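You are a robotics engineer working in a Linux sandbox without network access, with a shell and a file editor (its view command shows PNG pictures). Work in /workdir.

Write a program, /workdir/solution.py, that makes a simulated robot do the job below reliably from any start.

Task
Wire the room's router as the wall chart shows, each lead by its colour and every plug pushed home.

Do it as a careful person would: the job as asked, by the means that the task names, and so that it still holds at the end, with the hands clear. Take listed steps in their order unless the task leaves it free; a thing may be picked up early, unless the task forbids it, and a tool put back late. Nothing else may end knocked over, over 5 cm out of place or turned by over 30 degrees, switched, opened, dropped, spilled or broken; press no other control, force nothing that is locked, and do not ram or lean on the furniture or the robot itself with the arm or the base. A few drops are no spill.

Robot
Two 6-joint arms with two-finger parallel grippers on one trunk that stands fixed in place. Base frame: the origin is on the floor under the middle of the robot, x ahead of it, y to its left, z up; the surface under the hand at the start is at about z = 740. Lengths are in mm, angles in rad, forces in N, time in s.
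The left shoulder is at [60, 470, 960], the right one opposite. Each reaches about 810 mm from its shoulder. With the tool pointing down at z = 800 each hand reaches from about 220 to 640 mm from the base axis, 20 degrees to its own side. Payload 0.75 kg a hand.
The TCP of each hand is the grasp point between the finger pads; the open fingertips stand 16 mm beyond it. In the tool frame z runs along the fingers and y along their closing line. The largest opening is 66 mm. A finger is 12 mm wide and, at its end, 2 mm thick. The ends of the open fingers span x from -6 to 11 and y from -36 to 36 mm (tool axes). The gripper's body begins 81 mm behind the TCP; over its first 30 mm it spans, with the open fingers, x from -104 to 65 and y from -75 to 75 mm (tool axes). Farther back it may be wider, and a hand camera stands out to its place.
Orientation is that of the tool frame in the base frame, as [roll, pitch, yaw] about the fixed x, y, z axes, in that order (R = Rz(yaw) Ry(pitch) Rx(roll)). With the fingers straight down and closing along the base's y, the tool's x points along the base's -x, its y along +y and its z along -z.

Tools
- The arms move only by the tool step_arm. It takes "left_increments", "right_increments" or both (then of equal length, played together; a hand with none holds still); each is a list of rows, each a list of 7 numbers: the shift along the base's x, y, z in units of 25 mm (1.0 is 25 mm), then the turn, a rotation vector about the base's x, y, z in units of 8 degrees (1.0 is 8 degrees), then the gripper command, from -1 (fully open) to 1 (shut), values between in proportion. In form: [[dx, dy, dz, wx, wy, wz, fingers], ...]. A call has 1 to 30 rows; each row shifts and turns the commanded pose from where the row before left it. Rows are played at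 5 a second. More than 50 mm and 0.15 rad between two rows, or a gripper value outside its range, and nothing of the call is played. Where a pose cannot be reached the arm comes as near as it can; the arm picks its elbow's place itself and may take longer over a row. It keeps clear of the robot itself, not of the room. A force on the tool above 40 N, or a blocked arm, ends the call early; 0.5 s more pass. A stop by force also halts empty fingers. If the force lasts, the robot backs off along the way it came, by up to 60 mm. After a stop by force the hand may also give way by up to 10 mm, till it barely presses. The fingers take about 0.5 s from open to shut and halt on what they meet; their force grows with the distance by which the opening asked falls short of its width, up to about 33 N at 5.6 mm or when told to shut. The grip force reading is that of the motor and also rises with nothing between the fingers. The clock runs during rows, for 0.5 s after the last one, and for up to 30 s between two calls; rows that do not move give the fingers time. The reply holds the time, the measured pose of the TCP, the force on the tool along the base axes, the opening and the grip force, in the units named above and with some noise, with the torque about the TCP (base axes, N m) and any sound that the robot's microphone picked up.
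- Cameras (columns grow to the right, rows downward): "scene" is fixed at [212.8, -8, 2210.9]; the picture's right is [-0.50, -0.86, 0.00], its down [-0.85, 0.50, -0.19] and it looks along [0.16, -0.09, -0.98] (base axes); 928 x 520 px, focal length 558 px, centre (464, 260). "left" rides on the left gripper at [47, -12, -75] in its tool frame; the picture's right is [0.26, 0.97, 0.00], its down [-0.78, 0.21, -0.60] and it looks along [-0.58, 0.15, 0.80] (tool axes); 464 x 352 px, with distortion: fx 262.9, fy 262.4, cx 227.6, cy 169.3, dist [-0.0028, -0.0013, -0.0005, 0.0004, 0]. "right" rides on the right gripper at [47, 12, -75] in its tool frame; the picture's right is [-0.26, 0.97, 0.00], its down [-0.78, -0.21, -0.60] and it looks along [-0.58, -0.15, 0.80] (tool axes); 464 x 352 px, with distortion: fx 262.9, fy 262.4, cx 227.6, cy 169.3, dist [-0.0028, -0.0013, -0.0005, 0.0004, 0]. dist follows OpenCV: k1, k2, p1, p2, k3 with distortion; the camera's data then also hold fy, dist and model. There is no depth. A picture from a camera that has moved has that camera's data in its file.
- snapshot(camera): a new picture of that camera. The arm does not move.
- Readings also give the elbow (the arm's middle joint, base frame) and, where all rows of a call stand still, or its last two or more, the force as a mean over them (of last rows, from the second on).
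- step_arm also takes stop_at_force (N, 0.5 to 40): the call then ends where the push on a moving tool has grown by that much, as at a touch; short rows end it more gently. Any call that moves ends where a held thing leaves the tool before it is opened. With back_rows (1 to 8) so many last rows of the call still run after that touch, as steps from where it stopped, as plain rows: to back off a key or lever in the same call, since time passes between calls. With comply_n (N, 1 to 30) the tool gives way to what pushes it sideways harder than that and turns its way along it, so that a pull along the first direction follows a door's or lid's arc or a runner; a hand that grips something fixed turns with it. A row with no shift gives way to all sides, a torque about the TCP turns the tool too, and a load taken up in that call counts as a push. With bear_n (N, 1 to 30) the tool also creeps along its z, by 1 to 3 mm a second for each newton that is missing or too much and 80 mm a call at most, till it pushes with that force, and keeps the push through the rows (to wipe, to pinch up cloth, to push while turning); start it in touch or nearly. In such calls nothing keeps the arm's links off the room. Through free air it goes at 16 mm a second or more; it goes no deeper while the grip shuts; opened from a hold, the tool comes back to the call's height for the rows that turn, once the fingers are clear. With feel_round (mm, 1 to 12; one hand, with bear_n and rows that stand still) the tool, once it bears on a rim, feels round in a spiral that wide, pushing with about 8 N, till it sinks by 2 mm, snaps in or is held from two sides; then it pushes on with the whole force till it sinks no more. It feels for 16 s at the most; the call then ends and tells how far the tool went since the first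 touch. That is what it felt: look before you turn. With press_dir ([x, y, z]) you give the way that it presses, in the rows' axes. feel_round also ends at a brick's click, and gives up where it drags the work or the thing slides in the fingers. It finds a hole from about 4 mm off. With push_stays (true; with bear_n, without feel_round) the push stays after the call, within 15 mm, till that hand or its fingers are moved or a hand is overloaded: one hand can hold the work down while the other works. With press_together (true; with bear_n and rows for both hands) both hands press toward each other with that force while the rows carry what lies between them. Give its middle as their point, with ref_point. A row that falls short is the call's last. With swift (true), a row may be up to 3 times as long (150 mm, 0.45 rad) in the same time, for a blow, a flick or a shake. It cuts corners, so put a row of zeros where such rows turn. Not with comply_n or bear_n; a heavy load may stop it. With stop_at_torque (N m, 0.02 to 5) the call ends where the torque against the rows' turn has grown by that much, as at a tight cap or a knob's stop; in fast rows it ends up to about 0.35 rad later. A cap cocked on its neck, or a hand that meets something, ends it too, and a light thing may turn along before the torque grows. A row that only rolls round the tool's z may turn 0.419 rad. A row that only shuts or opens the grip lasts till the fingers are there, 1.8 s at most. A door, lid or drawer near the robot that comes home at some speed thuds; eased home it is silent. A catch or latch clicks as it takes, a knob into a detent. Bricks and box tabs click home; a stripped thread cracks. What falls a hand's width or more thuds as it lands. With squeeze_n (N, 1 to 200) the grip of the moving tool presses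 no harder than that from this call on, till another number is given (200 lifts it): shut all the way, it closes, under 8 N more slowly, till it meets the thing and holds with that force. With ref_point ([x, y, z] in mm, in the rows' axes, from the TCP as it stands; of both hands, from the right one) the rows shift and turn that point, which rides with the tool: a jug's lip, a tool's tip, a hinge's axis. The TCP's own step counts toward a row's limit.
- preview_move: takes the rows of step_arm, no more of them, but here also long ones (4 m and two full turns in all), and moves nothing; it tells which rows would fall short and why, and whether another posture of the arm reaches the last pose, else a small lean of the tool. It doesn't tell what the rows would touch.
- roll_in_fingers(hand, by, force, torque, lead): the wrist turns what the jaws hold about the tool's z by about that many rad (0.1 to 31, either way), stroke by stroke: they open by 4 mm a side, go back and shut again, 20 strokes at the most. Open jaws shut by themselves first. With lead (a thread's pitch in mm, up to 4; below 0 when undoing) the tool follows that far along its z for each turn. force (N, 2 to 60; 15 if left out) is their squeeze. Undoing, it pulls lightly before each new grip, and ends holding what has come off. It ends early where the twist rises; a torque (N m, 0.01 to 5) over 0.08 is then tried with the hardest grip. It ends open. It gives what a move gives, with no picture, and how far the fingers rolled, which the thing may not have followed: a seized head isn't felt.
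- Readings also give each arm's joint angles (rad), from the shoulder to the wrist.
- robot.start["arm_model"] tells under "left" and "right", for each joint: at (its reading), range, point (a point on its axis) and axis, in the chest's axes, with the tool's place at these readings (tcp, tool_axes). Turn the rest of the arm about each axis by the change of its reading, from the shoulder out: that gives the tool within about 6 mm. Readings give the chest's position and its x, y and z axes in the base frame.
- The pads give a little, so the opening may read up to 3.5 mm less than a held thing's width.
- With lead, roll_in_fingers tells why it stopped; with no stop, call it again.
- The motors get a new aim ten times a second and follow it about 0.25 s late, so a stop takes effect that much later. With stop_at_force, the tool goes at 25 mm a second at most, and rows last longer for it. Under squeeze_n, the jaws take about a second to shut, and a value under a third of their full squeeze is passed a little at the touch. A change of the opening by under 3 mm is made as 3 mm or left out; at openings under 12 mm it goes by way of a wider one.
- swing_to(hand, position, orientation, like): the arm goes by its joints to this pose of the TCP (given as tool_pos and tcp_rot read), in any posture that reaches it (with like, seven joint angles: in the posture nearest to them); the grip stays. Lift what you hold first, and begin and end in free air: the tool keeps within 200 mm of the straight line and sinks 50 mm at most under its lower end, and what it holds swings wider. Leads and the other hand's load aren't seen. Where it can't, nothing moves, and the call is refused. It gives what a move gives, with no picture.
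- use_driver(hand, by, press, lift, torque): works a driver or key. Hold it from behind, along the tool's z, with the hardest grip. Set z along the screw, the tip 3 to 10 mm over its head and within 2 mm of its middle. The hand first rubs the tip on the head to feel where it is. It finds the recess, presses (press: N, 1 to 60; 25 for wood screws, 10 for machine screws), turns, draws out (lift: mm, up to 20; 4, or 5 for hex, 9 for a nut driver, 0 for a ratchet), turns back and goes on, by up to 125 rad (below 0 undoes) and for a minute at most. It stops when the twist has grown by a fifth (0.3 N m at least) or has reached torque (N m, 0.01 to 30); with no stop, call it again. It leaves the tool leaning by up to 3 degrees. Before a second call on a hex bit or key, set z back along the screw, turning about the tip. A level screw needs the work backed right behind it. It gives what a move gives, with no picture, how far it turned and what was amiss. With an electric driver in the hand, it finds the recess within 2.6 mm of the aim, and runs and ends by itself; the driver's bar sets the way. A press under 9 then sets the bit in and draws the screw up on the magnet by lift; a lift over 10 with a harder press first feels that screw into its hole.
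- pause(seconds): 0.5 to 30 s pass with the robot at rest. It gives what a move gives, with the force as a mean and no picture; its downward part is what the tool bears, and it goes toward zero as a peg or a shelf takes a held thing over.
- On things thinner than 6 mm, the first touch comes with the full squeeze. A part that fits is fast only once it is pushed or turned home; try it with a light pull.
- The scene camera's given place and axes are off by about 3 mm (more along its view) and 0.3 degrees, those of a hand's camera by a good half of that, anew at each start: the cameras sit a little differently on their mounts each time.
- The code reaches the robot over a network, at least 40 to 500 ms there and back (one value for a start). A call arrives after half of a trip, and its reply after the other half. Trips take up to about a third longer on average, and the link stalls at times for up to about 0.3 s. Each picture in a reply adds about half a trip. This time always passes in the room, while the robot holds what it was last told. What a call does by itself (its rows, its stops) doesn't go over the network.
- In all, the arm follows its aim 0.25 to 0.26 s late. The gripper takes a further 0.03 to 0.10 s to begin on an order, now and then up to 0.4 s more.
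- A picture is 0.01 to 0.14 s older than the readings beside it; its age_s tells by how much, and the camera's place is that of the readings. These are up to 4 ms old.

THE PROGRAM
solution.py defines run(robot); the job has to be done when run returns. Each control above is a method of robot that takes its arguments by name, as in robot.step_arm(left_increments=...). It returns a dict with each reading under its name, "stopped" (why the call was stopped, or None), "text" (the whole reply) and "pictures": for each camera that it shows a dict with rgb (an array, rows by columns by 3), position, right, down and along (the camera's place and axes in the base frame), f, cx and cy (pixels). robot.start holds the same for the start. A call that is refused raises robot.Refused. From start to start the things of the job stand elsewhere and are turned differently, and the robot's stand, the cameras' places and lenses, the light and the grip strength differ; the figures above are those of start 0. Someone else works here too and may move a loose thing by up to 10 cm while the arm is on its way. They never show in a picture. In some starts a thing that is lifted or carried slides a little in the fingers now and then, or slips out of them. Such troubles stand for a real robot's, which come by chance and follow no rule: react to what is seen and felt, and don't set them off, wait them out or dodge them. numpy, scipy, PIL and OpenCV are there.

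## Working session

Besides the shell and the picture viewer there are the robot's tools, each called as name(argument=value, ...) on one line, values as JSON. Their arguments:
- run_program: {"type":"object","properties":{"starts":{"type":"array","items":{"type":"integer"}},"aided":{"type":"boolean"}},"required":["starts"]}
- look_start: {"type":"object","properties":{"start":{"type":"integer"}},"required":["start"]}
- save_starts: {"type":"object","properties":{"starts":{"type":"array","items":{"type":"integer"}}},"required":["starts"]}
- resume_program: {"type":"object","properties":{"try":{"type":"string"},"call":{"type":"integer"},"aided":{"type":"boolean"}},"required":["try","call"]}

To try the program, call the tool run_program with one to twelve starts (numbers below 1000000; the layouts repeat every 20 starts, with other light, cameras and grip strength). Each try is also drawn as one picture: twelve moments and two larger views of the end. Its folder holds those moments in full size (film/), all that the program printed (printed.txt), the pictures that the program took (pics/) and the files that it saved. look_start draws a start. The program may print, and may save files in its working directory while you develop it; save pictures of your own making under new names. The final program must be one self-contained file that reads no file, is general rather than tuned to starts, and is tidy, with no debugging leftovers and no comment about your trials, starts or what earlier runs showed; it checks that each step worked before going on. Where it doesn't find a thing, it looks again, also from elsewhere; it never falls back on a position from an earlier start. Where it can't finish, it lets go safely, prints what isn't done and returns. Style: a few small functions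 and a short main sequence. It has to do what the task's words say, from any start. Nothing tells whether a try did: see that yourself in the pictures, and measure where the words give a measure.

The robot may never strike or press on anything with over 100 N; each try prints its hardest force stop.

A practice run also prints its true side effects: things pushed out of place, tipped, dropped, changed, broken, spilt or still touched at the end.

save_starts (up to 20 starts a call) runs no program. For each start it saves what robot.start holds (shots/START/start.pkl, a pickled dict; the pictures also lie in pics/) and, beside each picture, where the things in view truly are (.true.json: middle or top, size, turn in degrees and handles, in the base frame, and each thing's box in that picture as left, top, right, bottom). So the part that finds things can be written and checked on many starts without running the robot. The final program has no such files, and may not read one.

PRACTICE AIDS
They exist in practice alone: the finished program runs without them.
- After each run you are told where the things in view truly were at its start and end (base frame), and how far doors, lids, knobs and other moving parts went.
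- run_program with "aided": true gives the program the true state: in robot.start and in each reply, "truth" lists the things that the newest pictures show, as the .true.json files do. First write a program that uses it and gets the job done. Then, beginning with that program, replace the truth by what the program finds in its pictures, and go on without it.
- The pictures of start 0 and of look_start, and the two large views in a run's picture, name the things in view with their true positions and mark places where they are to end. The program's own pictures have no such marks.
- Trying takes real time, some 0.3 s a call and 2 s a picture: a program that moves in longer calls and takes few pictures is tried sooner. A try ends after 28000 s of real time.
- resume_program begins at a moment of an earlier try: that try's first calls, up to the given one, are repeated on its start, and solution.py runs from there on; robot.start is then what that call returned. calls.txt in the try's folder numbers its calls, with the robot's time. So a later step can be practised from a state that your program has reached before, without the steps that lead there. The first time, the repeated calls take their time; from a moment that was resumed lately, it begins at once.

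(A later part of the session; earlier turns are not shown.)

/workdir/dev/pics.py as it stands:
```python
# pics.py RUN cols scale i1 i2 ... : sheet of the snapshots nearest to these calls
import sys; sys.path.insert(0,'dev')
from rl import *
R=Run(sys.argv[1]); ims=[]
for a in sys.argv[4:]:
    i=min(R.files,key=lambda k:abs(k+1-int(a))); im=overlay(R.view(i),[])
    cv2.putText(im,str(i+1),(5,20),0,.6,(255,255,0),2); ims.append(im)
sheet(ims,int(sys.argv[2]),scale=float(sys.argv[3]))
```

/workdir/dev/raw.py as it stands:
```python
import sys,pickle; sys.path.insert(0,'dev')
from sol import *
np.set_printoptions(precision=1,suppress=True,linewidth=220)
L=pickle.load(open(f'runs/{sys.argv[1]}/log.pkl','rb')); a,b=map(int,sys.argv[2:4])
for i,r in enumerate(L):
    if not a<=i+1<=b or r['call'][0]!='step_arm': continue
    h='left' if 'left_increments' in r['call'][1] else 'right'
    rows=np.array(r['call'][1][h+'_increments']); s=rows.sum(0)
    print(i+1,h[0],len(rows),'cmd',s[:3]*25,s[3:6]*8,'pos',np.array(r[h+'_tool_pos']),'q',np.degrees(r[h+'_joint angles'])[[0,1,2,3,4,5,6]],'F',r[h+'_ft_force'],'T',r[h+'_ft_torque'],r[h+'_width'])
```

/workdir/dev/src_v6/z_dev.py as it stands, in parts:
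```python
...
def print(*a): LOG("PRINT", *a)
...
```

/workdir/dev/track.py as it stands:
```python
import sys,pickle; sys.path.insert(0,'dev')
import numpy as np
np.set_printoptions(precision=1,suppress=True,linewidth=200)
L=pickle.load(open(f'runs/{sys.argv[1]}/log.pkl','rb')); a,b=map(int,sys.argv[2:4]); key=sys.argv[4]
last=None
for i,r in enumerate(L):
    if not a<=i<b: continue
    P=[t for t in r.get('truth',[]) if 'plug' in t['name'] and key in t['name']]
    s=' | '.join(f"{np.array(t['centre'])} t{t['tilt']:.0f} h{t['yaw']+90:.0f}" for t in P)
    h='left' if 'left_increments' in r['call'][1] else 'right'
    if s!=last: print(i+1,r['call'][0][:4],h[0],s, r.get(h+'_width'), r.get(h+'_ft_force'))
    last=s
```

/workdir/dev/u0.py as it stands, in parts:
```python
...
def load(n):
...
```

```bash
cd /workdir; sed -n 285,400p runs/021_start1000/log.txt | grep -v -e glide -e down -e seen | cut -c1-130; python dev/track.py 021_start1000 555 660 blue | grep -E '^(56[4-9]|57[01]|58[6-9]|59[0-3]|61[1-7]|65[0-9]|660) '; python dev/raw.py 021_start1000 565 570 | cut -c1-170
```

```text
[546 972] took 14.8 [-1.9  0.  13.9]
[546 972]    ->  Socket(device='data outlet', word='NET', y=345) [-65. 345.   7.] 30
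[557 993] held [-2.2  0.5  0. ] 0.76
[560 996] label [ 0.  -0.7  0.2]
[565 1003] poke (0, -0.3) [ 2.   0.4 -0.3]
[566 1006]    push 14 [ 7.6 -0.  -0.4] [-1.9 -0.2  0. ]
[567 1010]    push 21 [11.6 -0.1 -0.2] [-0.6 -1.8  4.6]
[568 1012] TEXT ['stopped in row 8 (left hand): the force on the tool passed its limit at 40 N (the readings are from after the st
[568 1012]    push 24 [11.2 -0.3 -0.4] [-3.5  2.5  5.5]
[569 1017]    push 27 [11.5 -0.2 -0.4] [-6.2  0.6  8.7]
[569 1017] pushed 27 [11.5 -0.2 -0.4] [-6.2  0.6  8.7] []
[580 1037] held [-2.6 -0.2  0. ] 0.69
[583 1040] label [ 0.  -0.5  0.4]
[588 1046] poke (0, -0.3) [ 1.1 -0.3 -0. ]
[589 1050]    push 14 [ 4.6 -0.9  0.3] [-5.1  1.   0.5]
[590 1054]    push 21 [ 9.2 -1.2 -0.1] [-2.8 -0.2  1.7]
[591 1058]    push 24 [10.5 -1.   0. ] [-10.4   3.1   3.8]
[592 1063]    push 27 [10.5 -1.   0. ] [-12.    4.1   4.8]
[592 1063] pushed 27 [10.5 -1.   0. ] [-12.    4.1   4.8] []
[603 1082] held [-1.4  0.7  0. ] 0.71
[606 1085] label [ 0.  -0.5  0.1]
[611 1092] poke (0, -0.3) [ 2.7 -0.3 -1.2]
[612 1095]    push 14 [ 8.  -0.4 -0.7] [ 0.9 -2.2  2.7]
[613 1100]    push 21 [11.7 -0.1 -0.6] [-4.5  0.5  1.8]
[614 1104]    push 24 [11.5 -0.  -0.7] [-11.6   5.6   3.5]
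[615 1106] TEXT ['stopped in row 10 (left hand): the force on the tool passed its limit at 40 N (the readings are from after the s
[615 1106]    push 27 [11.5 -0.2 -0.6] [-2.2  2.6  5.6]
[615 1106] pushed 27 [11.5 -0.2 -0.6] [-2.2  2.6  5.6] []
[617 1110] PRINT the blue plug does not find the NET socket of the data outlet
[625 1123] seat data outlet NET 15 [0. 0. 0.] -18 0.0
[643 1149] PLAN blue left [-86.9 352.7] 46 -3 20 [-2.4  0.  14.6]
[645 1154] watch [-1.   1.1  0. ] 1.5 0.85 0.86
[650 1163] took 14.8 [-3.2  0.  13.3]
[650 1163]    ->  Socket(device='data outlet', word='NET', y=345) [-65. 345.   7.] 30
[661 1182] held [0.9 0.8 0. ] 0.78
[664 1185] label None
[669 1192] poke (0, -0.3) [ 3.   0.1 -0.6]
[670 1195]    push 14 [ 3.8  0.4 -1. ] [-6.9  1.7 -1.2]
[671 1199]    push 21 [8.8 0.5 0.9] [-0.9 -0.9 -1.3]
[672 1203]    push 24 [10.5  0.3  0.4] [-8.3  2.3  3.5]
[673 1208]    push 27 [11.2  0.2  0.5] [-9.7  3.6  1.3]
[673 1208] pushed 27 [11.2  0.2  0.5] [-9.7  3.6  1.3] []
[684 1227] held [-2.8  0.6  0. ] 0.75
[687 1230] label [0.  0.  0.1]
[692 1237] poke (0, -0.3) [ 2.4 -0.7 -0.3]
[693 1240]    push 14 [ 7.1 -0.1 -0.4] [-1.4 -0.3 -0.7]
[694 1244] TEXT ['heard: snap']
[694 1244]    push 21 [13.  -0.1 -0.3] [-0.4 -1.6  2. ]
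[694 1244] pushed 21 [13.  -0.1 -0.3] [-0.4 -1.6  2. ] ['heard: snap']
[700 1252] seat data outlet NET 15 [-1.2 -0.3  0. ] 0 0.87
[702 1254] seat data outlet NET 15 [-1.3 -0.4  0. ] 0 0.86
[706 1263] seat router NET 15 [-0.8  0.1  0. ] 0 0.87
[708 1266] seat router AP 15 [-0.7 -0.5  0. ] 0 0.87
[710 1270] seat access point AP 15 [-1.4 -0.3  0. ] 0 0.87
[712 1272] seat router TV 15 [-1.2 -0.7  0. ] 0 0.8
[714 1277] seat TV receiver TV 15 [-0.1 -0.2  0. ] 0 0.58
[718 1286] seat power supply DC 15 [ 0.4 -0.9  0. ] 0 0.51
[721 1294] seat router DC 15 [0.7 0.2 0. ] 0 0.71
564 step l [496. 180. 769.] t90 h0 | [511. -81. 768.] t90 h0 14.8 [-6.7, 4.3, 1.1]
565 step l [500. 180. 768.] t90 h0 | [511. -81. 768.] t90 h0 14.8 [-6.8, 3.5, 0.9]
566 step l [506. 180. 768.] t91 h0 | [511. -81. 768.] t90 h0 14.8 [-1.9, -0.2, 0.0]
567 step l [509. 180. 768.] t91 h0 | [511. -81. 768.] t90 h0 14.8 [-0.6, -1.8, 4.6]
568 step l [509. 180. 768.] t90 h0 | [511. -81. 768.] t90 h0 14.8 [-3.5, 2.5, 5.5]
571 step l [476. 181. 765.] t90 h0 | [511. -81. 768.] t90 h0 14.8 [7.3, -4.4, -3.0]
586 step l [491. 182. 769.] t90 h1 | [511. -81. 768.] t90 h0 15.0 [-5.2, 3.1, 1.8]
587 step l [494. 180. 768.] t90 h1 | [511. -81. 768.] t90 h0 15.0 [-6.3, 3.7, 1.0]
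588 step l [499. 181. 768.] t90 h1 | [511. -81. 768.] t90 h0 15.0 [-7.0, 3.2, 0.8]
589 step l [503. 180. 768.] t90 h0 | [511. -81. 768.] t90 h0 14.8 [-5.1, 1.0, 0.5]
590 step l [507. 180. 768.] t90 h0 | [511. -81. 768.] t90 h0 14.8 [-2.8, -0.2, 1.7]
591 step l [508. 180. 768.] t89 h0 | [511. -81. 768.] t90 h0 14.8 [-10.4, 3.1, 3.8]
593 step l [508. 180. 769.] t89 h0 | [511. -81. 768.] t90 h0 14.8 [-1.9, 1.2, -1.7]
611 step l [500. 180. 767.] t91 h1 | [511. -81. 768.] t90 h0 14.8 [-7.4, 4.4, 1.4]
612 step l [506. 180. 767.] t92 h0 | [511. -81. 768.] t90 h0 14.8 [0.9, -2.2, 2.7]
613 step l [509. 180. 767.] t92 h0 | [511. -81. 768.] t90 h0 14.8 [-4.5, 0.5, 1.8]
614 step l [509. 180. 768.] t91 h0 | [511. -81. 768.] t90 h0 14.8 [-11.6, 5.6, 3.5]
617 step l [475. 181. 765.] t90 h-1 | [511. -81. 768.] t90 h0 14.8 [6.6, -4.5, -2.2]
651 step l [431. 190. 815.] t90 h47 | [511. -81. 768.] t90 h0 14.8 [5.2, -3.4, -3.2]
652 step l [461. 180. 818.] t90 h30 | [511. -81. 768.] t90 h0 14.8 [-3.9, 3.4, 1.6]
653 step l [453. 179. 775.] t90 h30 | [511. -81. 768.] t90 h0 14.8 [1.0, -0.2, 1.9]
654 step l [457. 178. 761.] t90 h30 | [511. -81. 768.] t90 h0 14.8 [-3.3, 4.2, 1.7]
655 step l [459. 180. 753.] t90 h30 | [511. -81. 768.] t90 h0 14.8 [-0.1, -0.5, 2.3]
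656 step l [458. 181. 747.] t90 h39 | [511. -81. 768.] t90 h0 19.9 [0.7, -0.9, 2.3]
657 step l [458. 181. 747.] t90 h41 | [511. -81. 768.] t90 h0 19.9 [-3.0, 3.2, 2.6]
658 step l [461. 180. 748.] t92 h31 | [511. -81. 768.] t90 h0 14.8 [-3.4, 3.9, 1.9]
659 step l [463. 179. 776.] t92 h31 | [511. -81. 768.] t90 h0 14.8 [-0.4, 0.7, -4.1]
660 step l [441. 178. 778.] t92 h1 | [511. -81. 768.] t90 h0 14.8 [4.3, -4.6, -3.1]
565 l 3 cmd [ 5.9  0.  -0.1] [-0.1  0.1 -0. ] pos [499.8 177.8 781.8] q [33.5 46.2  0.  72.3  0.2 59.7 35.4] F [-6.8, 3.5, 0.9] T [-0.08, -0.15, 0.04] 14.8
566 l 13 cmd [6.3 5.  0.5] [-0.2 -0.4  0.8] pos [505.4 177.7 781.6] q [33.1 46.7  0.  71.4  0.5 59.4 34.6] F [-1.9, -0.2, 0.0] T [0.0, 0.01, -0.06] 14.8
567 l 17 cmd [ 5.6  0.2 -0. ] [-0. -0.  0.] pos [509.4 177.6 781.8] q [32.9 47.5  0.  69.8  0.4 60.4 34.5] F [-0.6, -1.8, 4.6] T [0.09, -0.13, -0.04] 14.8
568 l 18 cmd [ 4.   0.2 -0. ] [ 0. -0. -0.] pos [509.2 177.4 782. ] q [32.9 48.1  0.  68.6  0.5 62.  34.3] F [-3.5, 2.5, 5.5] T [-0.54, -0.64, 0.0] 14.8
569 l 21 cmd [ 7.4  7.8 -3.5] [-0.1 -0.7  1. ] pos [509.4 177.5 781.8] q [33.  48.   0.  68.8  0.3 61.6 34.4] F [-6.2, 0.6, 8.7] T [0.21, -0.53, -0.02] 14.8
570 l 3 cmd [-7.2 -7.7  3.3] [ 0.1  0.3 -1. ] pos [509.2 177.4 782. ] q [33.  47.9  0.  68.9  0.3 61.6 34.4] F [-3.1, 1.7, 4.6] T [-0.42, -0.59, 0.05] 14.8
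```

```bash
cd /workdir; python dev/raw.py 021_start1000 692 695 | cut -c1-170; python dev/raw.py 021_start1000 611 616 | cut -c1-170;  python dev/raw.py 021_start1000 669 673 | cut -c1-170; python dev/track.py 021_start1000 666 700 blue | grep -E '^(669|67[0-3]|69[1-6]) '; grep '\] cal' runs/021_start1000/log.txt; python - <<'P'
import pickle,numpy as np
np.set_printoptions(precision=2,suppress=True,linewidth=200)
L=pickle.load(open('/workdir/runs/021_start1000/log.pkl','rb'))
v=L[566]['cal']['left']; print(v[:3],np.degrees(v[3:9]),v[9:12],np.degrees(v[12:]))
print(L[566]['text']); print([t for t in L[566]['truth'] if t['name']=='blue plug'])
P
python dev/pics.py 021_start1000 3 1.3 560 664 687
```

```text
692 l 3 cmd [5.8 0.2 0. ] [0. 0. 0.] pos [494.  176.6 783.5] q [ 38.5  38.    0.   91.1 -20.2  35.4  55.4] F [-6.8, 4.1, 2.6] T [-0.12, -0.1, -0.04] 14.8
693 l 13 cmd [5.4 6.  0.7] [ 0.3 -0.6  0.6] pos [498.5 177.5 783.1] q [ 38.2  38.3   0.   90.9 -21.   34.7  55.3] F [-1.4, -0.3, -0.7] T [-0.15, -0.09, -0.06] 14.8
694 l 16 cmd [4.7 0.2 0. ] [ 0. -0.  0.] pos [504.5 177.5 783.2] q [ 37.7  38.9   0.   89.6 -20.7  35.1  54.8] F [-0.4, -1.6, 2.0] T [-0.03, 0.07, -0.01] 14.8
695 l 3 cmd [-1.2 -6.   2.7] [-0.2 -0.5 -0.8] pos [504.5 177.4 783.3] q [ 37.8  38.9   0.   89.6 -20.8  35.1  54.8] F [1.2, -0.9, -1.4] T [0.04, 0.2, 0.05] 14.8
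611 l 3 cmd [ 5.9 -0.3  0.1] [ 0.  0. -0.] pos [499.9 177.2 780. ] q [33.4 46.5  0.  72.1  0.8 59.6 34.8] F [-7.4, 4.4, 1.4] T [-0.12, -0.12, 0.03] 14.8
612 l 13 cmd [8.9 5.8 2.4] [ 0.  -1.2  0.6] pos [505.  177.2 780.1] q [33.3 46.9  0.  71.4  0.1 59.2 34.9] F [0.9, -2.2, 2.7] T [0.06, 0.17, 0.0] 14.8
613 l 17 cmd [ 4.9 -0.4 -0. ] [-0.2  0.1  0.1] pos [508.8 177.5 780.3] q [33.  47.6  0.  70.   0.3 60.2 34.5] F [-4.5, 0.5, 1.8] T [-0.07, -0.46, -0.03] 14.8
614 l 18 cmd [ 3.7  0.1 -0. ] [ 0. -0. -0.] pos [508.7 177.6 780.5] q [33.  48.   0.  69.   0.4 61.5 34.3] F [-11.6, 5.6, 3.5] T [-0.25, -0.74, -0.05] 14.8
615 l 20 cmd [ 0.2  0.6 -0. ] [ 0.2 -0.1 -0.1] pos [508.7 177.4 780.6] q [33.  48.1  0.  68.9  0.4 61.6 34.3] F [-2.2, 2.6, 5.6] T [-0.56, -0.59, 0.01] 14.8
616 l 2 cmd [0. 0. 0.] [0. 0. 0.] pos [508.6 177.5 780.6] q [33.  48.1  0.  68.9  0.4 61.6 34.3] F [-1.8, 0.3, 3.5] T [-0.29, -0.29, -0.01] 14.8
669 l 3 cmd [ 5.7 -0.  -0.1] [-0. -0.  0.] pos [490.8 177.3 782.7] q [ 38.6  37.6   0.   92.1 -20.7  34.7  55.8] F [-4.9, 3.8, 0.9] T [-0.13, -0.08, -0.08] 14.8
670 l 13 cmd [7.  6.5 3. ] [-0.1 -0.3  0.9] pos [491.6 177.5 782.3] q [ 38.6  37.8   0.   91.8 -20.7  35.1  55.7] F [-6.9, 1.7, -1.2] T [-0.13, -0.04, -0.12] 14.8
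671 l 16 cmd [0.8 0.  0. ] [ 0. -0. -0.] pos [496.5 177.7 783.9] q [ 38.3  38.    0.   91.2 -21.2  34.9  55.7] F [-0.9, -0.9, -1.3] T [-0.17, -0.03, -0.14] 14.8
672 l 18 cmd [5.1 0.2 0. ] [ 0. -0.  0.] pos [498.3 177.3 783.7] q [ 38.2  38.4   0.   90.3 -20.4  35.7  55.2] F [-8.3, 2.3, 3.5] T [-0.09, -0.1, 0.0] 14.8
673 l 18 cmd [1.7 0.1 0. ] [ 0. -0. -0.] pos [499.1 177.3 783.9] q [ 38.1  38.5   0.   90.  -20.2  35.9  54.8] F [-9.7, 3.6, 1.3] T [-0.09, -0.14, -0.03] 14.8
669 step l [499. 181. 769.] t92 h1 | [511. -81. 768.] t90 h0 14.8 [-4.9, 3.8, 0.9]
670 step l [500. 180. 769.] t92 h0 | [511. -81. 768.] t90 h0 14.8 [-6.9, 1.7, -1.2]
671 step l [505. 180. 769.] t87 h-1 | [511. -81. 768.] t90 h0 14.8 [-0.9, -0.9, -1.3]
672 step l [506. 180. 769.] t86 h0 | [511. -81. 768.] t90 h0 14.8 [-8.3, 2.3, 3.5]
673 step l [507. 180. 769.] t87 h0 | [511. -81. 768.] t90 h0 14.8 [-9.7, 3.6, 1.3]
691 step l [496. 180. 768.] t91 h0 | [511. -81. 768.] t90 h0 14.8 [-5.9, 4.1, 1.0]
692 step l [501. 180. 768.] t90 h0 | [511. -81. 768.] t90 h0 14.8 [-6.8, 4.1, 2.6]
693 step l [506. 180. 768.] t91 h0 | [511. -81. 768.] t90 h0 14.8 [-1.4, -0.3, -0.7]
694 step l [511. 180. 768.] t91 h0 | [511. -81. 768.] t90 h0 14.8 [-0.4, -1.6, 2.0]
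[20 29] cal [(([ 521.8, -165.2,  738.9]), ([-0.2,  0.3, -0.2,  0.4,  1.4,  1.4])), (([ 517.3, -164.6,  739.9]), ([-0.1, -0.2,  0.1,  0.8,  2.8, -3.6]))]
[ 517.51 -164.07  739.55] [-0.41  0.23  0.15  0.64  1.49  1.18] [-2.48 -0.73 -1.07] [-0.   -0.22 -0.06]
time: 1010.1
left_tool_pos: [509.4, 177.6, 781.8]
left_tcp_rot: [-3.114, 0.031, -3.11]
left_ft_force: [-0.6, -1.8, 4.6]
left_mean force: [-1.32, -1.34, 5.06]
left_ft_torque: [0.09, -0.13, -0.04]
left_width: 14.8
left_gripper_force: 27.9
left_joint angles: [0.574, 0.829, 0.0, 1.218, 0.007, 1.054, 0.602]
left_elbow: [278.9, 328.1, 1118.9]
right_tool_pos: [369.1, -356.9, 966.2]
right_tcp_rot: [3.124, 0.148, 3.086]
right_ft_force: [0.2, 0.0, -0.3]
right_mean force: [0.49, -0.01, -0.24]
right_ft_torque: [0.0, 0.05, -0.01]
right_width: 65.9
right_gripper_force: 0.1
right_joint angles: [0.379, -0.134, 0.0, 2.051, -0.052, 1.086, 0.456]
right_elbow: [77.0, -463.0, 1265.1]
left joints allow a turn about the tool's z of: [3.665, -2.443]
chest position: [-0.2, -0.1, 960.1]
chest axes: [[1.0, 0.0, 0.0002], [0.0, 1.0, 0.0], [-0.0002, 0.0, 1.0]]
[{'name': 'blue plug', 'centre': [509.0, 180.0, 768.0], 'size': [16.0, 14.0, 53.0], 'yaw': -90.0, 'tilt': 91, 'foot_top_z': [760.0, 775.0]}, {'name': 'blue plug', 'centre': [511.0, -81.0, 768.0], 'size': [16.0, 14.0, 53.0], 'yaw': -90.0, 'tilt': 90, 'foot_top_z': [761.0, 775.0]}]
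```

View /workdir/view/m.png

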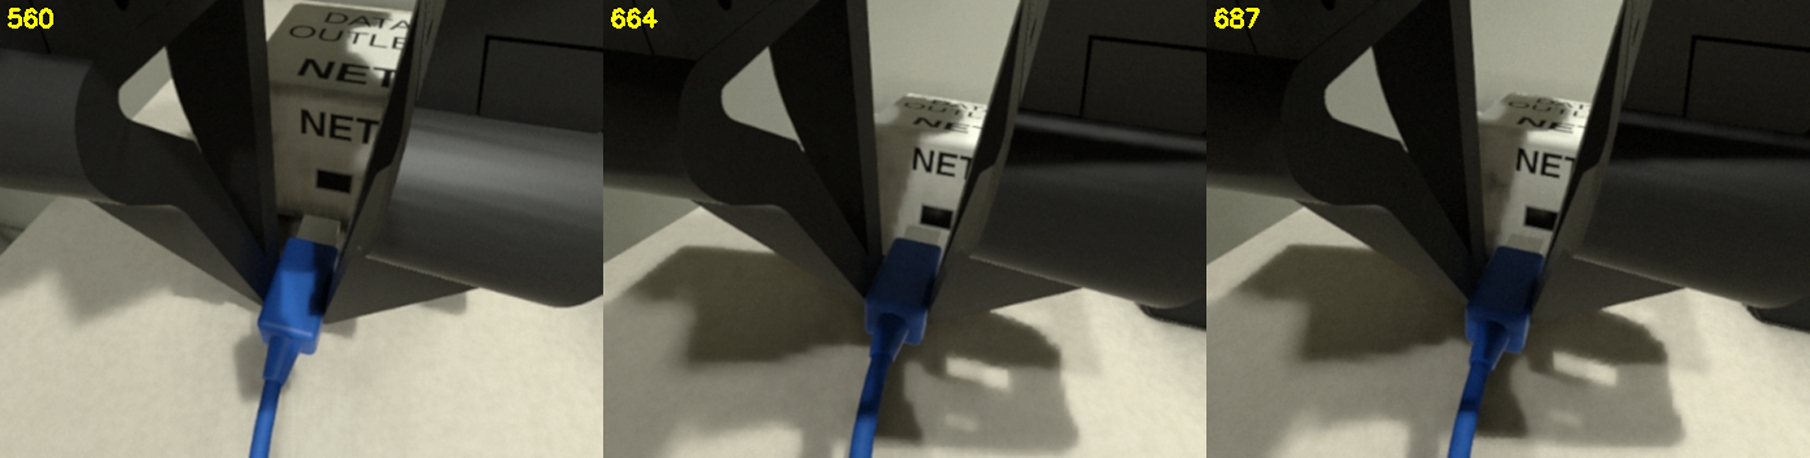

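```bash
cd /workdir && ls src dev && wc -l src/*
```

```text
dev:
build.sh
c1.py
c2.py
cal.pkl
cal2.pkl
common.py
exp1.py
f1.py
f2.py
f3.py
felt.py
film.py
final.sh
fing.py
fing2.py
fing3.py
h1.py
held.py
k0.py
k1.py
k2.py
k3.py
lay.py
lg.sh
lib0.py
mont.py
obs.pkl
ok.py
p1_old.py
pics.py
raw.py
rl.py
s1.py
s2.py
s3.py
s4.py
scn.py
servo.py
servo2.py
servo3.py
sol.py
sol_old.py
src_v1
src_v2
src_v3
src_v4
src_v5
src_v6
t1.py
t2.py
t3.py
t4.py
t5.py
t6.py
t7.py
t8.py
top.npy
top.py
track.py
u0.py
u1.pkl
u1.py
v1.py
v2.py
v3.py
v4.py
v5.py
v6.py
v7.py
v8.py

src:
p1.py
p2.py
p3.py
p5.py
p6.py
p7.py
z_dev.py
  324 src/p1.py
  138 src/p2.py
  117 src/p3.py
  170 src/p5.py
  180 src/p6.py
  335 src/p7.py
   36 src/z_dev.py
 1300 total
```

```bash
cd /workdir && cat src/p3*.py src/p5*.py
```

```text
# ---------------------------------------------------------------- moving

OPEN, NARROW = 66.0, 28.0


class Setback(Exception):
    """A step did not work out; the table is looked over anew."""


class Arm:
    """One arm. Its joints are soft and stick, so the command has to lead the readings."""
    SLACK = np.array([0.0015, 0.0155, 0.009, 0.002, 0.003, 0.001])  # rad that a moving joint trails its command
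    STIFFNESS = np.array([78, 350, 300, 62, 150, 12]) * 1000  # N mm / rad

    def __init__(self, robot, hand):
        self.robot, self.hand = robot, hand
        self.calibration = Calibration(hand, robot.start)
        self.joints = inverse(hand, *read_pose(robot.start, hand))
        self.lead = np.zeros(6)
        self.opening = self.width = OPEN
        self.force = np.zeros(3)
        self.sounds = []

    def pose(self):
        return self.calibration.tool(self.joints)

    def held(self, point):
        """Where a point of the tool frame is."""
        place, axes = self.pose()
        return place + axes @ point

    def reaches(self, place, axes):
        """Whether the pose can be had with the elbow and the wrist well bent."""
        _, lift, elbow, roll, wrist, spin = self.calibration.joints(place, axes)
        return lift < -0.19 and 0.42 < elbow < 2.45 and 0.33 < wrist < 2.0 and abs(roll) < 1.9 and abs(spin) < 2.7

    def send(self, *changes, pace=30, rest=1):
        """Changes the commanded joint angles leg by leg, the tool going straight and at most so many mm a row."""
        rows = []
        for change in changes:
            aim = self.joints + self.lead
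            (here, axes, _), (there, new_axes, _) = forward(self.hand, aim), forward(self.hand, aim + change)
            whole = np.r_[(there - here) / 25, Rotation.from_matrix(new_axes @ axes.T).as_rotvec(degrees=True) / 8]
            count = 1 + int(np.pi / 2 * max(np.linalg.norm(whole[:3]) * 25 / pace, np.linalg.norm(whole[3:]) / 0.9))
            shares = [*np.diff(-np.cos(np.linspace(0, np.pi, count + 1))) / 2, *[0] * rest]
            rows += [[*(whole * share).tolist(), 1 - 2 * self.opening / OPEN] for share in shares]
            self.lead = self.lead + change
        for first in range(0, len(rows), 30):
            try:
                self.take(self.robot.step_arm(**{self.hand + "_increments": rows[first:first + 30]}))
            except self.robot.Refused as refusal:
                self.lead = np.zeros(6)
                raise Setback(f"a move of the {self.hand} arm was refused: {refusal}")

    def take(self, reply):
        joints = inverse(self.hand, *read_pose(reply, self.hand))
        self.lead, self.joints = self.lead - (joints - self.joints), joints
        self.width, self.force = reply[self.hand + "_width"], np.array(reply[self.hand + "_ft_force"])
        self.sounds += [line for line in reply["text"].splitlines() if line.startswith("heard")]
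        if reply["stopped"]:
            self.lead = np.zeros(6)
            raise Setback(f"the {self.hand} arm was stopped: {reply['stopped']}")

    def step_to(self, place, axes, pace=30):
        """One go at a pose in free air, with each joint's slack taken up; none is turned back for a trifle."""
        way = self.calibration.joints(place, axes) - self.joints
        idle = (way * self.lead < 0) & (abs(way) < self.SLACK / 8)
        self.send(np.where(idle, 0, way + np.sign(way) * self.SLACK - self.lead), pace=pace)

    def move(self, place, axes, pace=30, within=8.0):
        """Goes to a pose, with further goes while it is not within so many mm and nothing bears the hand."""
        for _ in range(3):
            self.step_to(place, axes, pace)
            if self.force[2] > 7:
                break
            self.lead = np.clip(self.lead, -self.SLACK, self.SLACK)
            if np.linalg.norm(self.pose()[0] - place) < within:
                break

    def glide(self, places, axes):
        """Goes through places along a line. The joints' slack is averaged on the way, so no jolt is chased."""
        self.step_to(places[0], axes, pace=8)
        slack = self.lead
        for count, place in enumerate(places[1:], 2):
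            self.send(self.calibration.joints(place, axes) - self.joints + slack - self.lead, pace=5)
            slack = slack + (self.lead - slack) / count
            LOG("   glide", self.pose()[0] - place, self.force)

    def shove(self, point, line, axes, force):
        """Pushes a held point along a line in x with about this force, and eases off; returns the x that it is at."""
        place, now, hinges = forward(self.hand, self.joints + self.calibration.offsets)
        motion = np.array([np.r_[np.cross(axis, place + now @ point - pivot), axis] for pivot, axis in hinges]).T
        slack = np.sign(np.linalg.solve(motion, np.eye(6)[0])) * self.SLACK
        way = self.calibration.joints(np.r_[self.held(point)[0], line[1:]] - axes @ point, axes) - self.joints
        give = motion[0] / self.STIFFNESS
        with suppress(Setback):  # a firm push may count as a blocked arm
            self.send(way + slack + force * give - self.lead, (4 - force) * give, pace=14, rest=3)
        LOG("   push", force, self.held(point) - line, self.force)
        return self.held(point)[0]

    def relax(self):
        """Takes the command back to where the arm is, so that it no longer presses."""
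        self.send(-self.lead, pace=10)

    def grip(self, opening):
        self.opening = opening
        self.send(np.zeros(6), rest=4)

    def picture(self):
        return View(self.calibration, self.robot.snapshot(camera=self.hand)["pictures"][self.hand])

    def look(self):
        """A picture with the fingers open, which also refines the calibration."""
        view = self.picture()
        sight_labels(view)
        balance_white(view)
        return view
# ---------------------------------------------------------------- handling a plug

PAD = np.array([1.5, 0, 16.5])  # the middle of the fingers' ends, in the tool frame
WATCHED = np.array([-22, 0, 90])  # where a thing shows well between the open fingers, in the tool frame
AERIALS = box((78, -245, 0), (220, -185, 145))
CARRY_HEIGHT = 70
SEARCH = [(0, -0.3), (0, -1), (-1.4, -0.3), (1.4, -0.3), (0, 1.3), (0, -2.6), (0, 2.9)]  # y and z round a socket


class Grasp:
    """A way to hold a plug from above and behind: by a place along it (from its body's middle) and at a tilt.

    A high grasp keeps the fingertips above any cable that lies on the table beside the plug.
    """

    def __init__(self, arm, plug, along, tilt, high=False):
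        self.arm, self.plug, self.along, self.tilt = arm, plug, along, tilt
        self.colour, self.shape = plug.colour, shape_of(plug.colour)
        self.level = tool_axes(0, tilt)
        ends = (5.5 if high else 2.0) + 5.5 * abs(np.sin(np.radians(tilt)))  # their height over the table
        self.body = PAD - self.level.T @ [along, 0, ends - LYING_HEIGHT]  # the body's middle in the tool frame

    def pose(self, place, heading=0):
        """The tool's pose when the plug is at this place."""
        axes = tool_axes(heading, self.tilt)
        return place - axes @ self.body, axes

    def renewed(self, along=-2):
        """The usual grasp of the same plug at the same tilt."""
        return Grasp(self.arm, self.plug, along, self.tilt)

    def watch_pose(self):
        axes = tool_axes(self.plug.heading, self.tilt)
        return self.plug.place - axes @ WATCHED, axes

    def nose(self):
        return self.body + self.level.T @ X * (self.shape.half_length + self.shape.nose)

    def can_hold_at(self, place, heading=0):
        pose = self.pose(place, heading)
        return self.arm.reaches(*pose) and clears_devices(*pose, NARROW)

    def can_take(self):
        return (self.can_hold_at(self.plug.place, self.plug.heading)
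                and self.arm.reaches(*self.watch_pose()) and clears_devices(*self.watch_pose(), OPEN))

    def check(self):
        by_body = self.along > -self.shape.half_length
        if not (-3.5 < self.arm.width - self.shape.width < 1 if by_body else 1 < self.arm.width < 10):
            raise Setback(f"the fingers are {self.arm.width} mm apart, so the {self.colour} plug is not between them")


def clears_devices(place, axes, opening):
    """Whether the fingers and the gripper's body keep off the devices."""
    slices = [(16.5 - h, -4 - 0.16 * h, 7 + 0.25 * h, opening / 2 + 2 + 0.45 * h) for h in range(0, 51, 10)]
    slices += [(z, -22, 30, opening / 2 + 50) for z in (-42, -60)] + [(z, -104, 65, 75) for z in (-81, -111)]
    hand = np.array([[x, share * side, z] for z, *xs, side in slices for x in xs for share in np.linspace(-1, 1, 7)])
    points = place + hand @ axes.T
    return not any(((points > solid.min(axis=0)) & (points < solid.max(axis=0) + 4 * Z)).all(axis=1).any()
                   for solid in [*device_solids(3), AERIALS])


def come_down(grasp, place, heading, heights=(26, 12, 4, 0)):
    """Lowers the hand in ever shorter steps, so that it lands gently and where it should."""
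    place, axes = grasp.pose(place, heading)
    slope = Z - 0.3 * turn(2, np.radians(heading))[:, 0]
    for height in heights:
        grasp.arm.move(place + height * slope, axes, pace=4 + height / 2, within=4 + height / 8)
        LOG("   down", height, axes.T @ (grasp.arm.pose()[0] - place - height * slope), grasp.arm.force)
        if grasp.arm.force[2] > 7:
            return grasp.arm.relax()


def clasp(grasp, plug):
    """Brings the fingers down on both sides of the plug and shuts them."""
    arm = grasp.arm
    arm.opening = NARROW
    come_down(grasp, plug.place, plug.heading)
    arm.grip(0)
    grasp.check()
    place, axes = arm.pose()
    grasp.body = axes.T @ (plug.place - place) * [1, 0, 1]
    LOG("took", arm.width, grasp.body)


def carry(grasp, spot, heading):
    """Takes the held plug over the other leads to above a spot."""
    here, axes = grasp.arm.pose()
    lifted = np.array([min(here[0] - 10, -50), here[1], grasp.pose(LYING_HEIGHT * Z)[0][2] + CARRY_HEIGHT])
    for pose in (lifted, axes), grasp.pose(spot + CARRY_HEIGHT * Z, heading):
        grasp.arm.move(*pose, pace=20, within=15)
        grasp.check()


def let_go(arm):
    """Opens the fingers and draws them off what they held."""
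    arm.grip(max(arm.opening, NARROW))
    place, axes = arm.pose()
    arm.move(place + 30 * Z - 10 * axes[:, 2], axes, pace=15, within=15)
    arm.opening = OPEN
    arm.move(place + 70 * Z - 30 * axes[:, 2], axes, within=15)


def settle(grasp, spot, heading):
    """Lets the held plug lie down flat on a bare spot of the table, between the fingers, and grasps it anew."""
    arm, fresh = grasp.arm, grasp.renewed()
    come_down(grasp.renewed((grasp.level @ (PAD - grasp.body))[0]), spot, heading, heights=(26, 13, 5))
    arm.grip(grasp.shape.width + 4)
    come_down(fresh, spot, heading, heights=[0])
    arm.grip(0)
    fresh.check()
    place, axes = arm.pose()
    fresh.body = axes.T @ (np.r_[arm.held(fresh.body)[:2], LYING_HEIGHT] - place) * [1, 0, 1]
    arm.move(*fresh.pose(spot + 26 * Z, heading), pace=10)
    return fresh


def hold_before(grasp, mouth, gap):
    """Brings the plug's nose to so many mm before a socket's mouth."""
    grasp.arm.move(mouth + gap * (0.08 * Z - X) - grasp.level @ grasp.nose(), grasp.level, pace=gap / 2, within=6)


def line_up(grasp, socket):
    """Sees exactly where the plug sits in the grip, with the table behind it, and returns the socket's mouth."""
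    arm, label = grasp.arm, FRONT_LABELS[SOCKETS.index(socket)]
    mouth = np.array([0, socket.y, SOCKET_HEIGHT])
    hold_before(grasp, mouth, 58)
    grasp.check()
    view = arm.picture()
    tint = colour_maps(view)[grasp.colour]
    plug = fit_plug(view, grasp.colour, (tint, np.ones_like(tint)), arm.held(grasp.body), [0], 0.4, 14, 0.001)
    LOG("held", plug.place - arm.held(grasp.body), round(plug.score, 2))
    if plug.score < 0.35:
        raise Setback(f"the {grasp.colour} plug does not sit well between the fingers")
    grasp.body = grasp.body + arm.pose()[1].T @ (plug.place - arm.held(grasp.body))
    for gap in (34, 21):
        hold_before(grasp, mouth, gap)
    found = find_label(arm.picture(), label, 4)
    LOG("label", None if found is None else found - label.centre)
    return mouth if found is None else mouth + found - label.centre


def push_home(grasp, line):
    """Pushes harder each time, as long as the nose seems to be in the socket; tells whether it has snapped in."""
    arm, heard = grasp.arm, len(grasp.arm.sounds)
    for force, least_depth in ((14, 1.5), (21, 3), (24, 3.5), (27, 0)):
        depth = arm.shove(grasp.nose(), line, grasp.level, force)
        snapped = any("snap" in sound for sound in arm.sounds[heard:])
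        astray = np.linalg.norm((arm.held(grasp.nose()) - line)[1:]) > 2.5
        if snapped or astray or not least_depth < depth < grasp.shape.nose + 3:
            break
    LOG("pushed", force, arm.held(grasp.nose()) - line, arm.force, arm.sounds[heard:])
    arm.relax()
    return snapped


def insert(grasp, socket, offsets):
    """Tries the socket at these offsets (y, z) from where it is seen; tells whether the plug has gone home."""
    arm = grasp.arm
    for offset in offsets:
        aim = line_up(grasp, socket) + np.r_[0, offset]
        arm.glide([aim + x * X - grasp.level @ grasp.nose() for x in (-15, -11, -7, -3, 3)], grasp.level)
        LOG("poke", offset, grasp.arm.held(grasp.nose()) - aim)
        if push_home(grasp, aim):
            return True
        askew = arm.held(grasp.nose())[0] > 5  # it went in and jammed
        arm.move(aim - 22 * X - grasp.level @ grasp.nose(), grasp.level, pace=8)
        if askew:
            break
    return False
```

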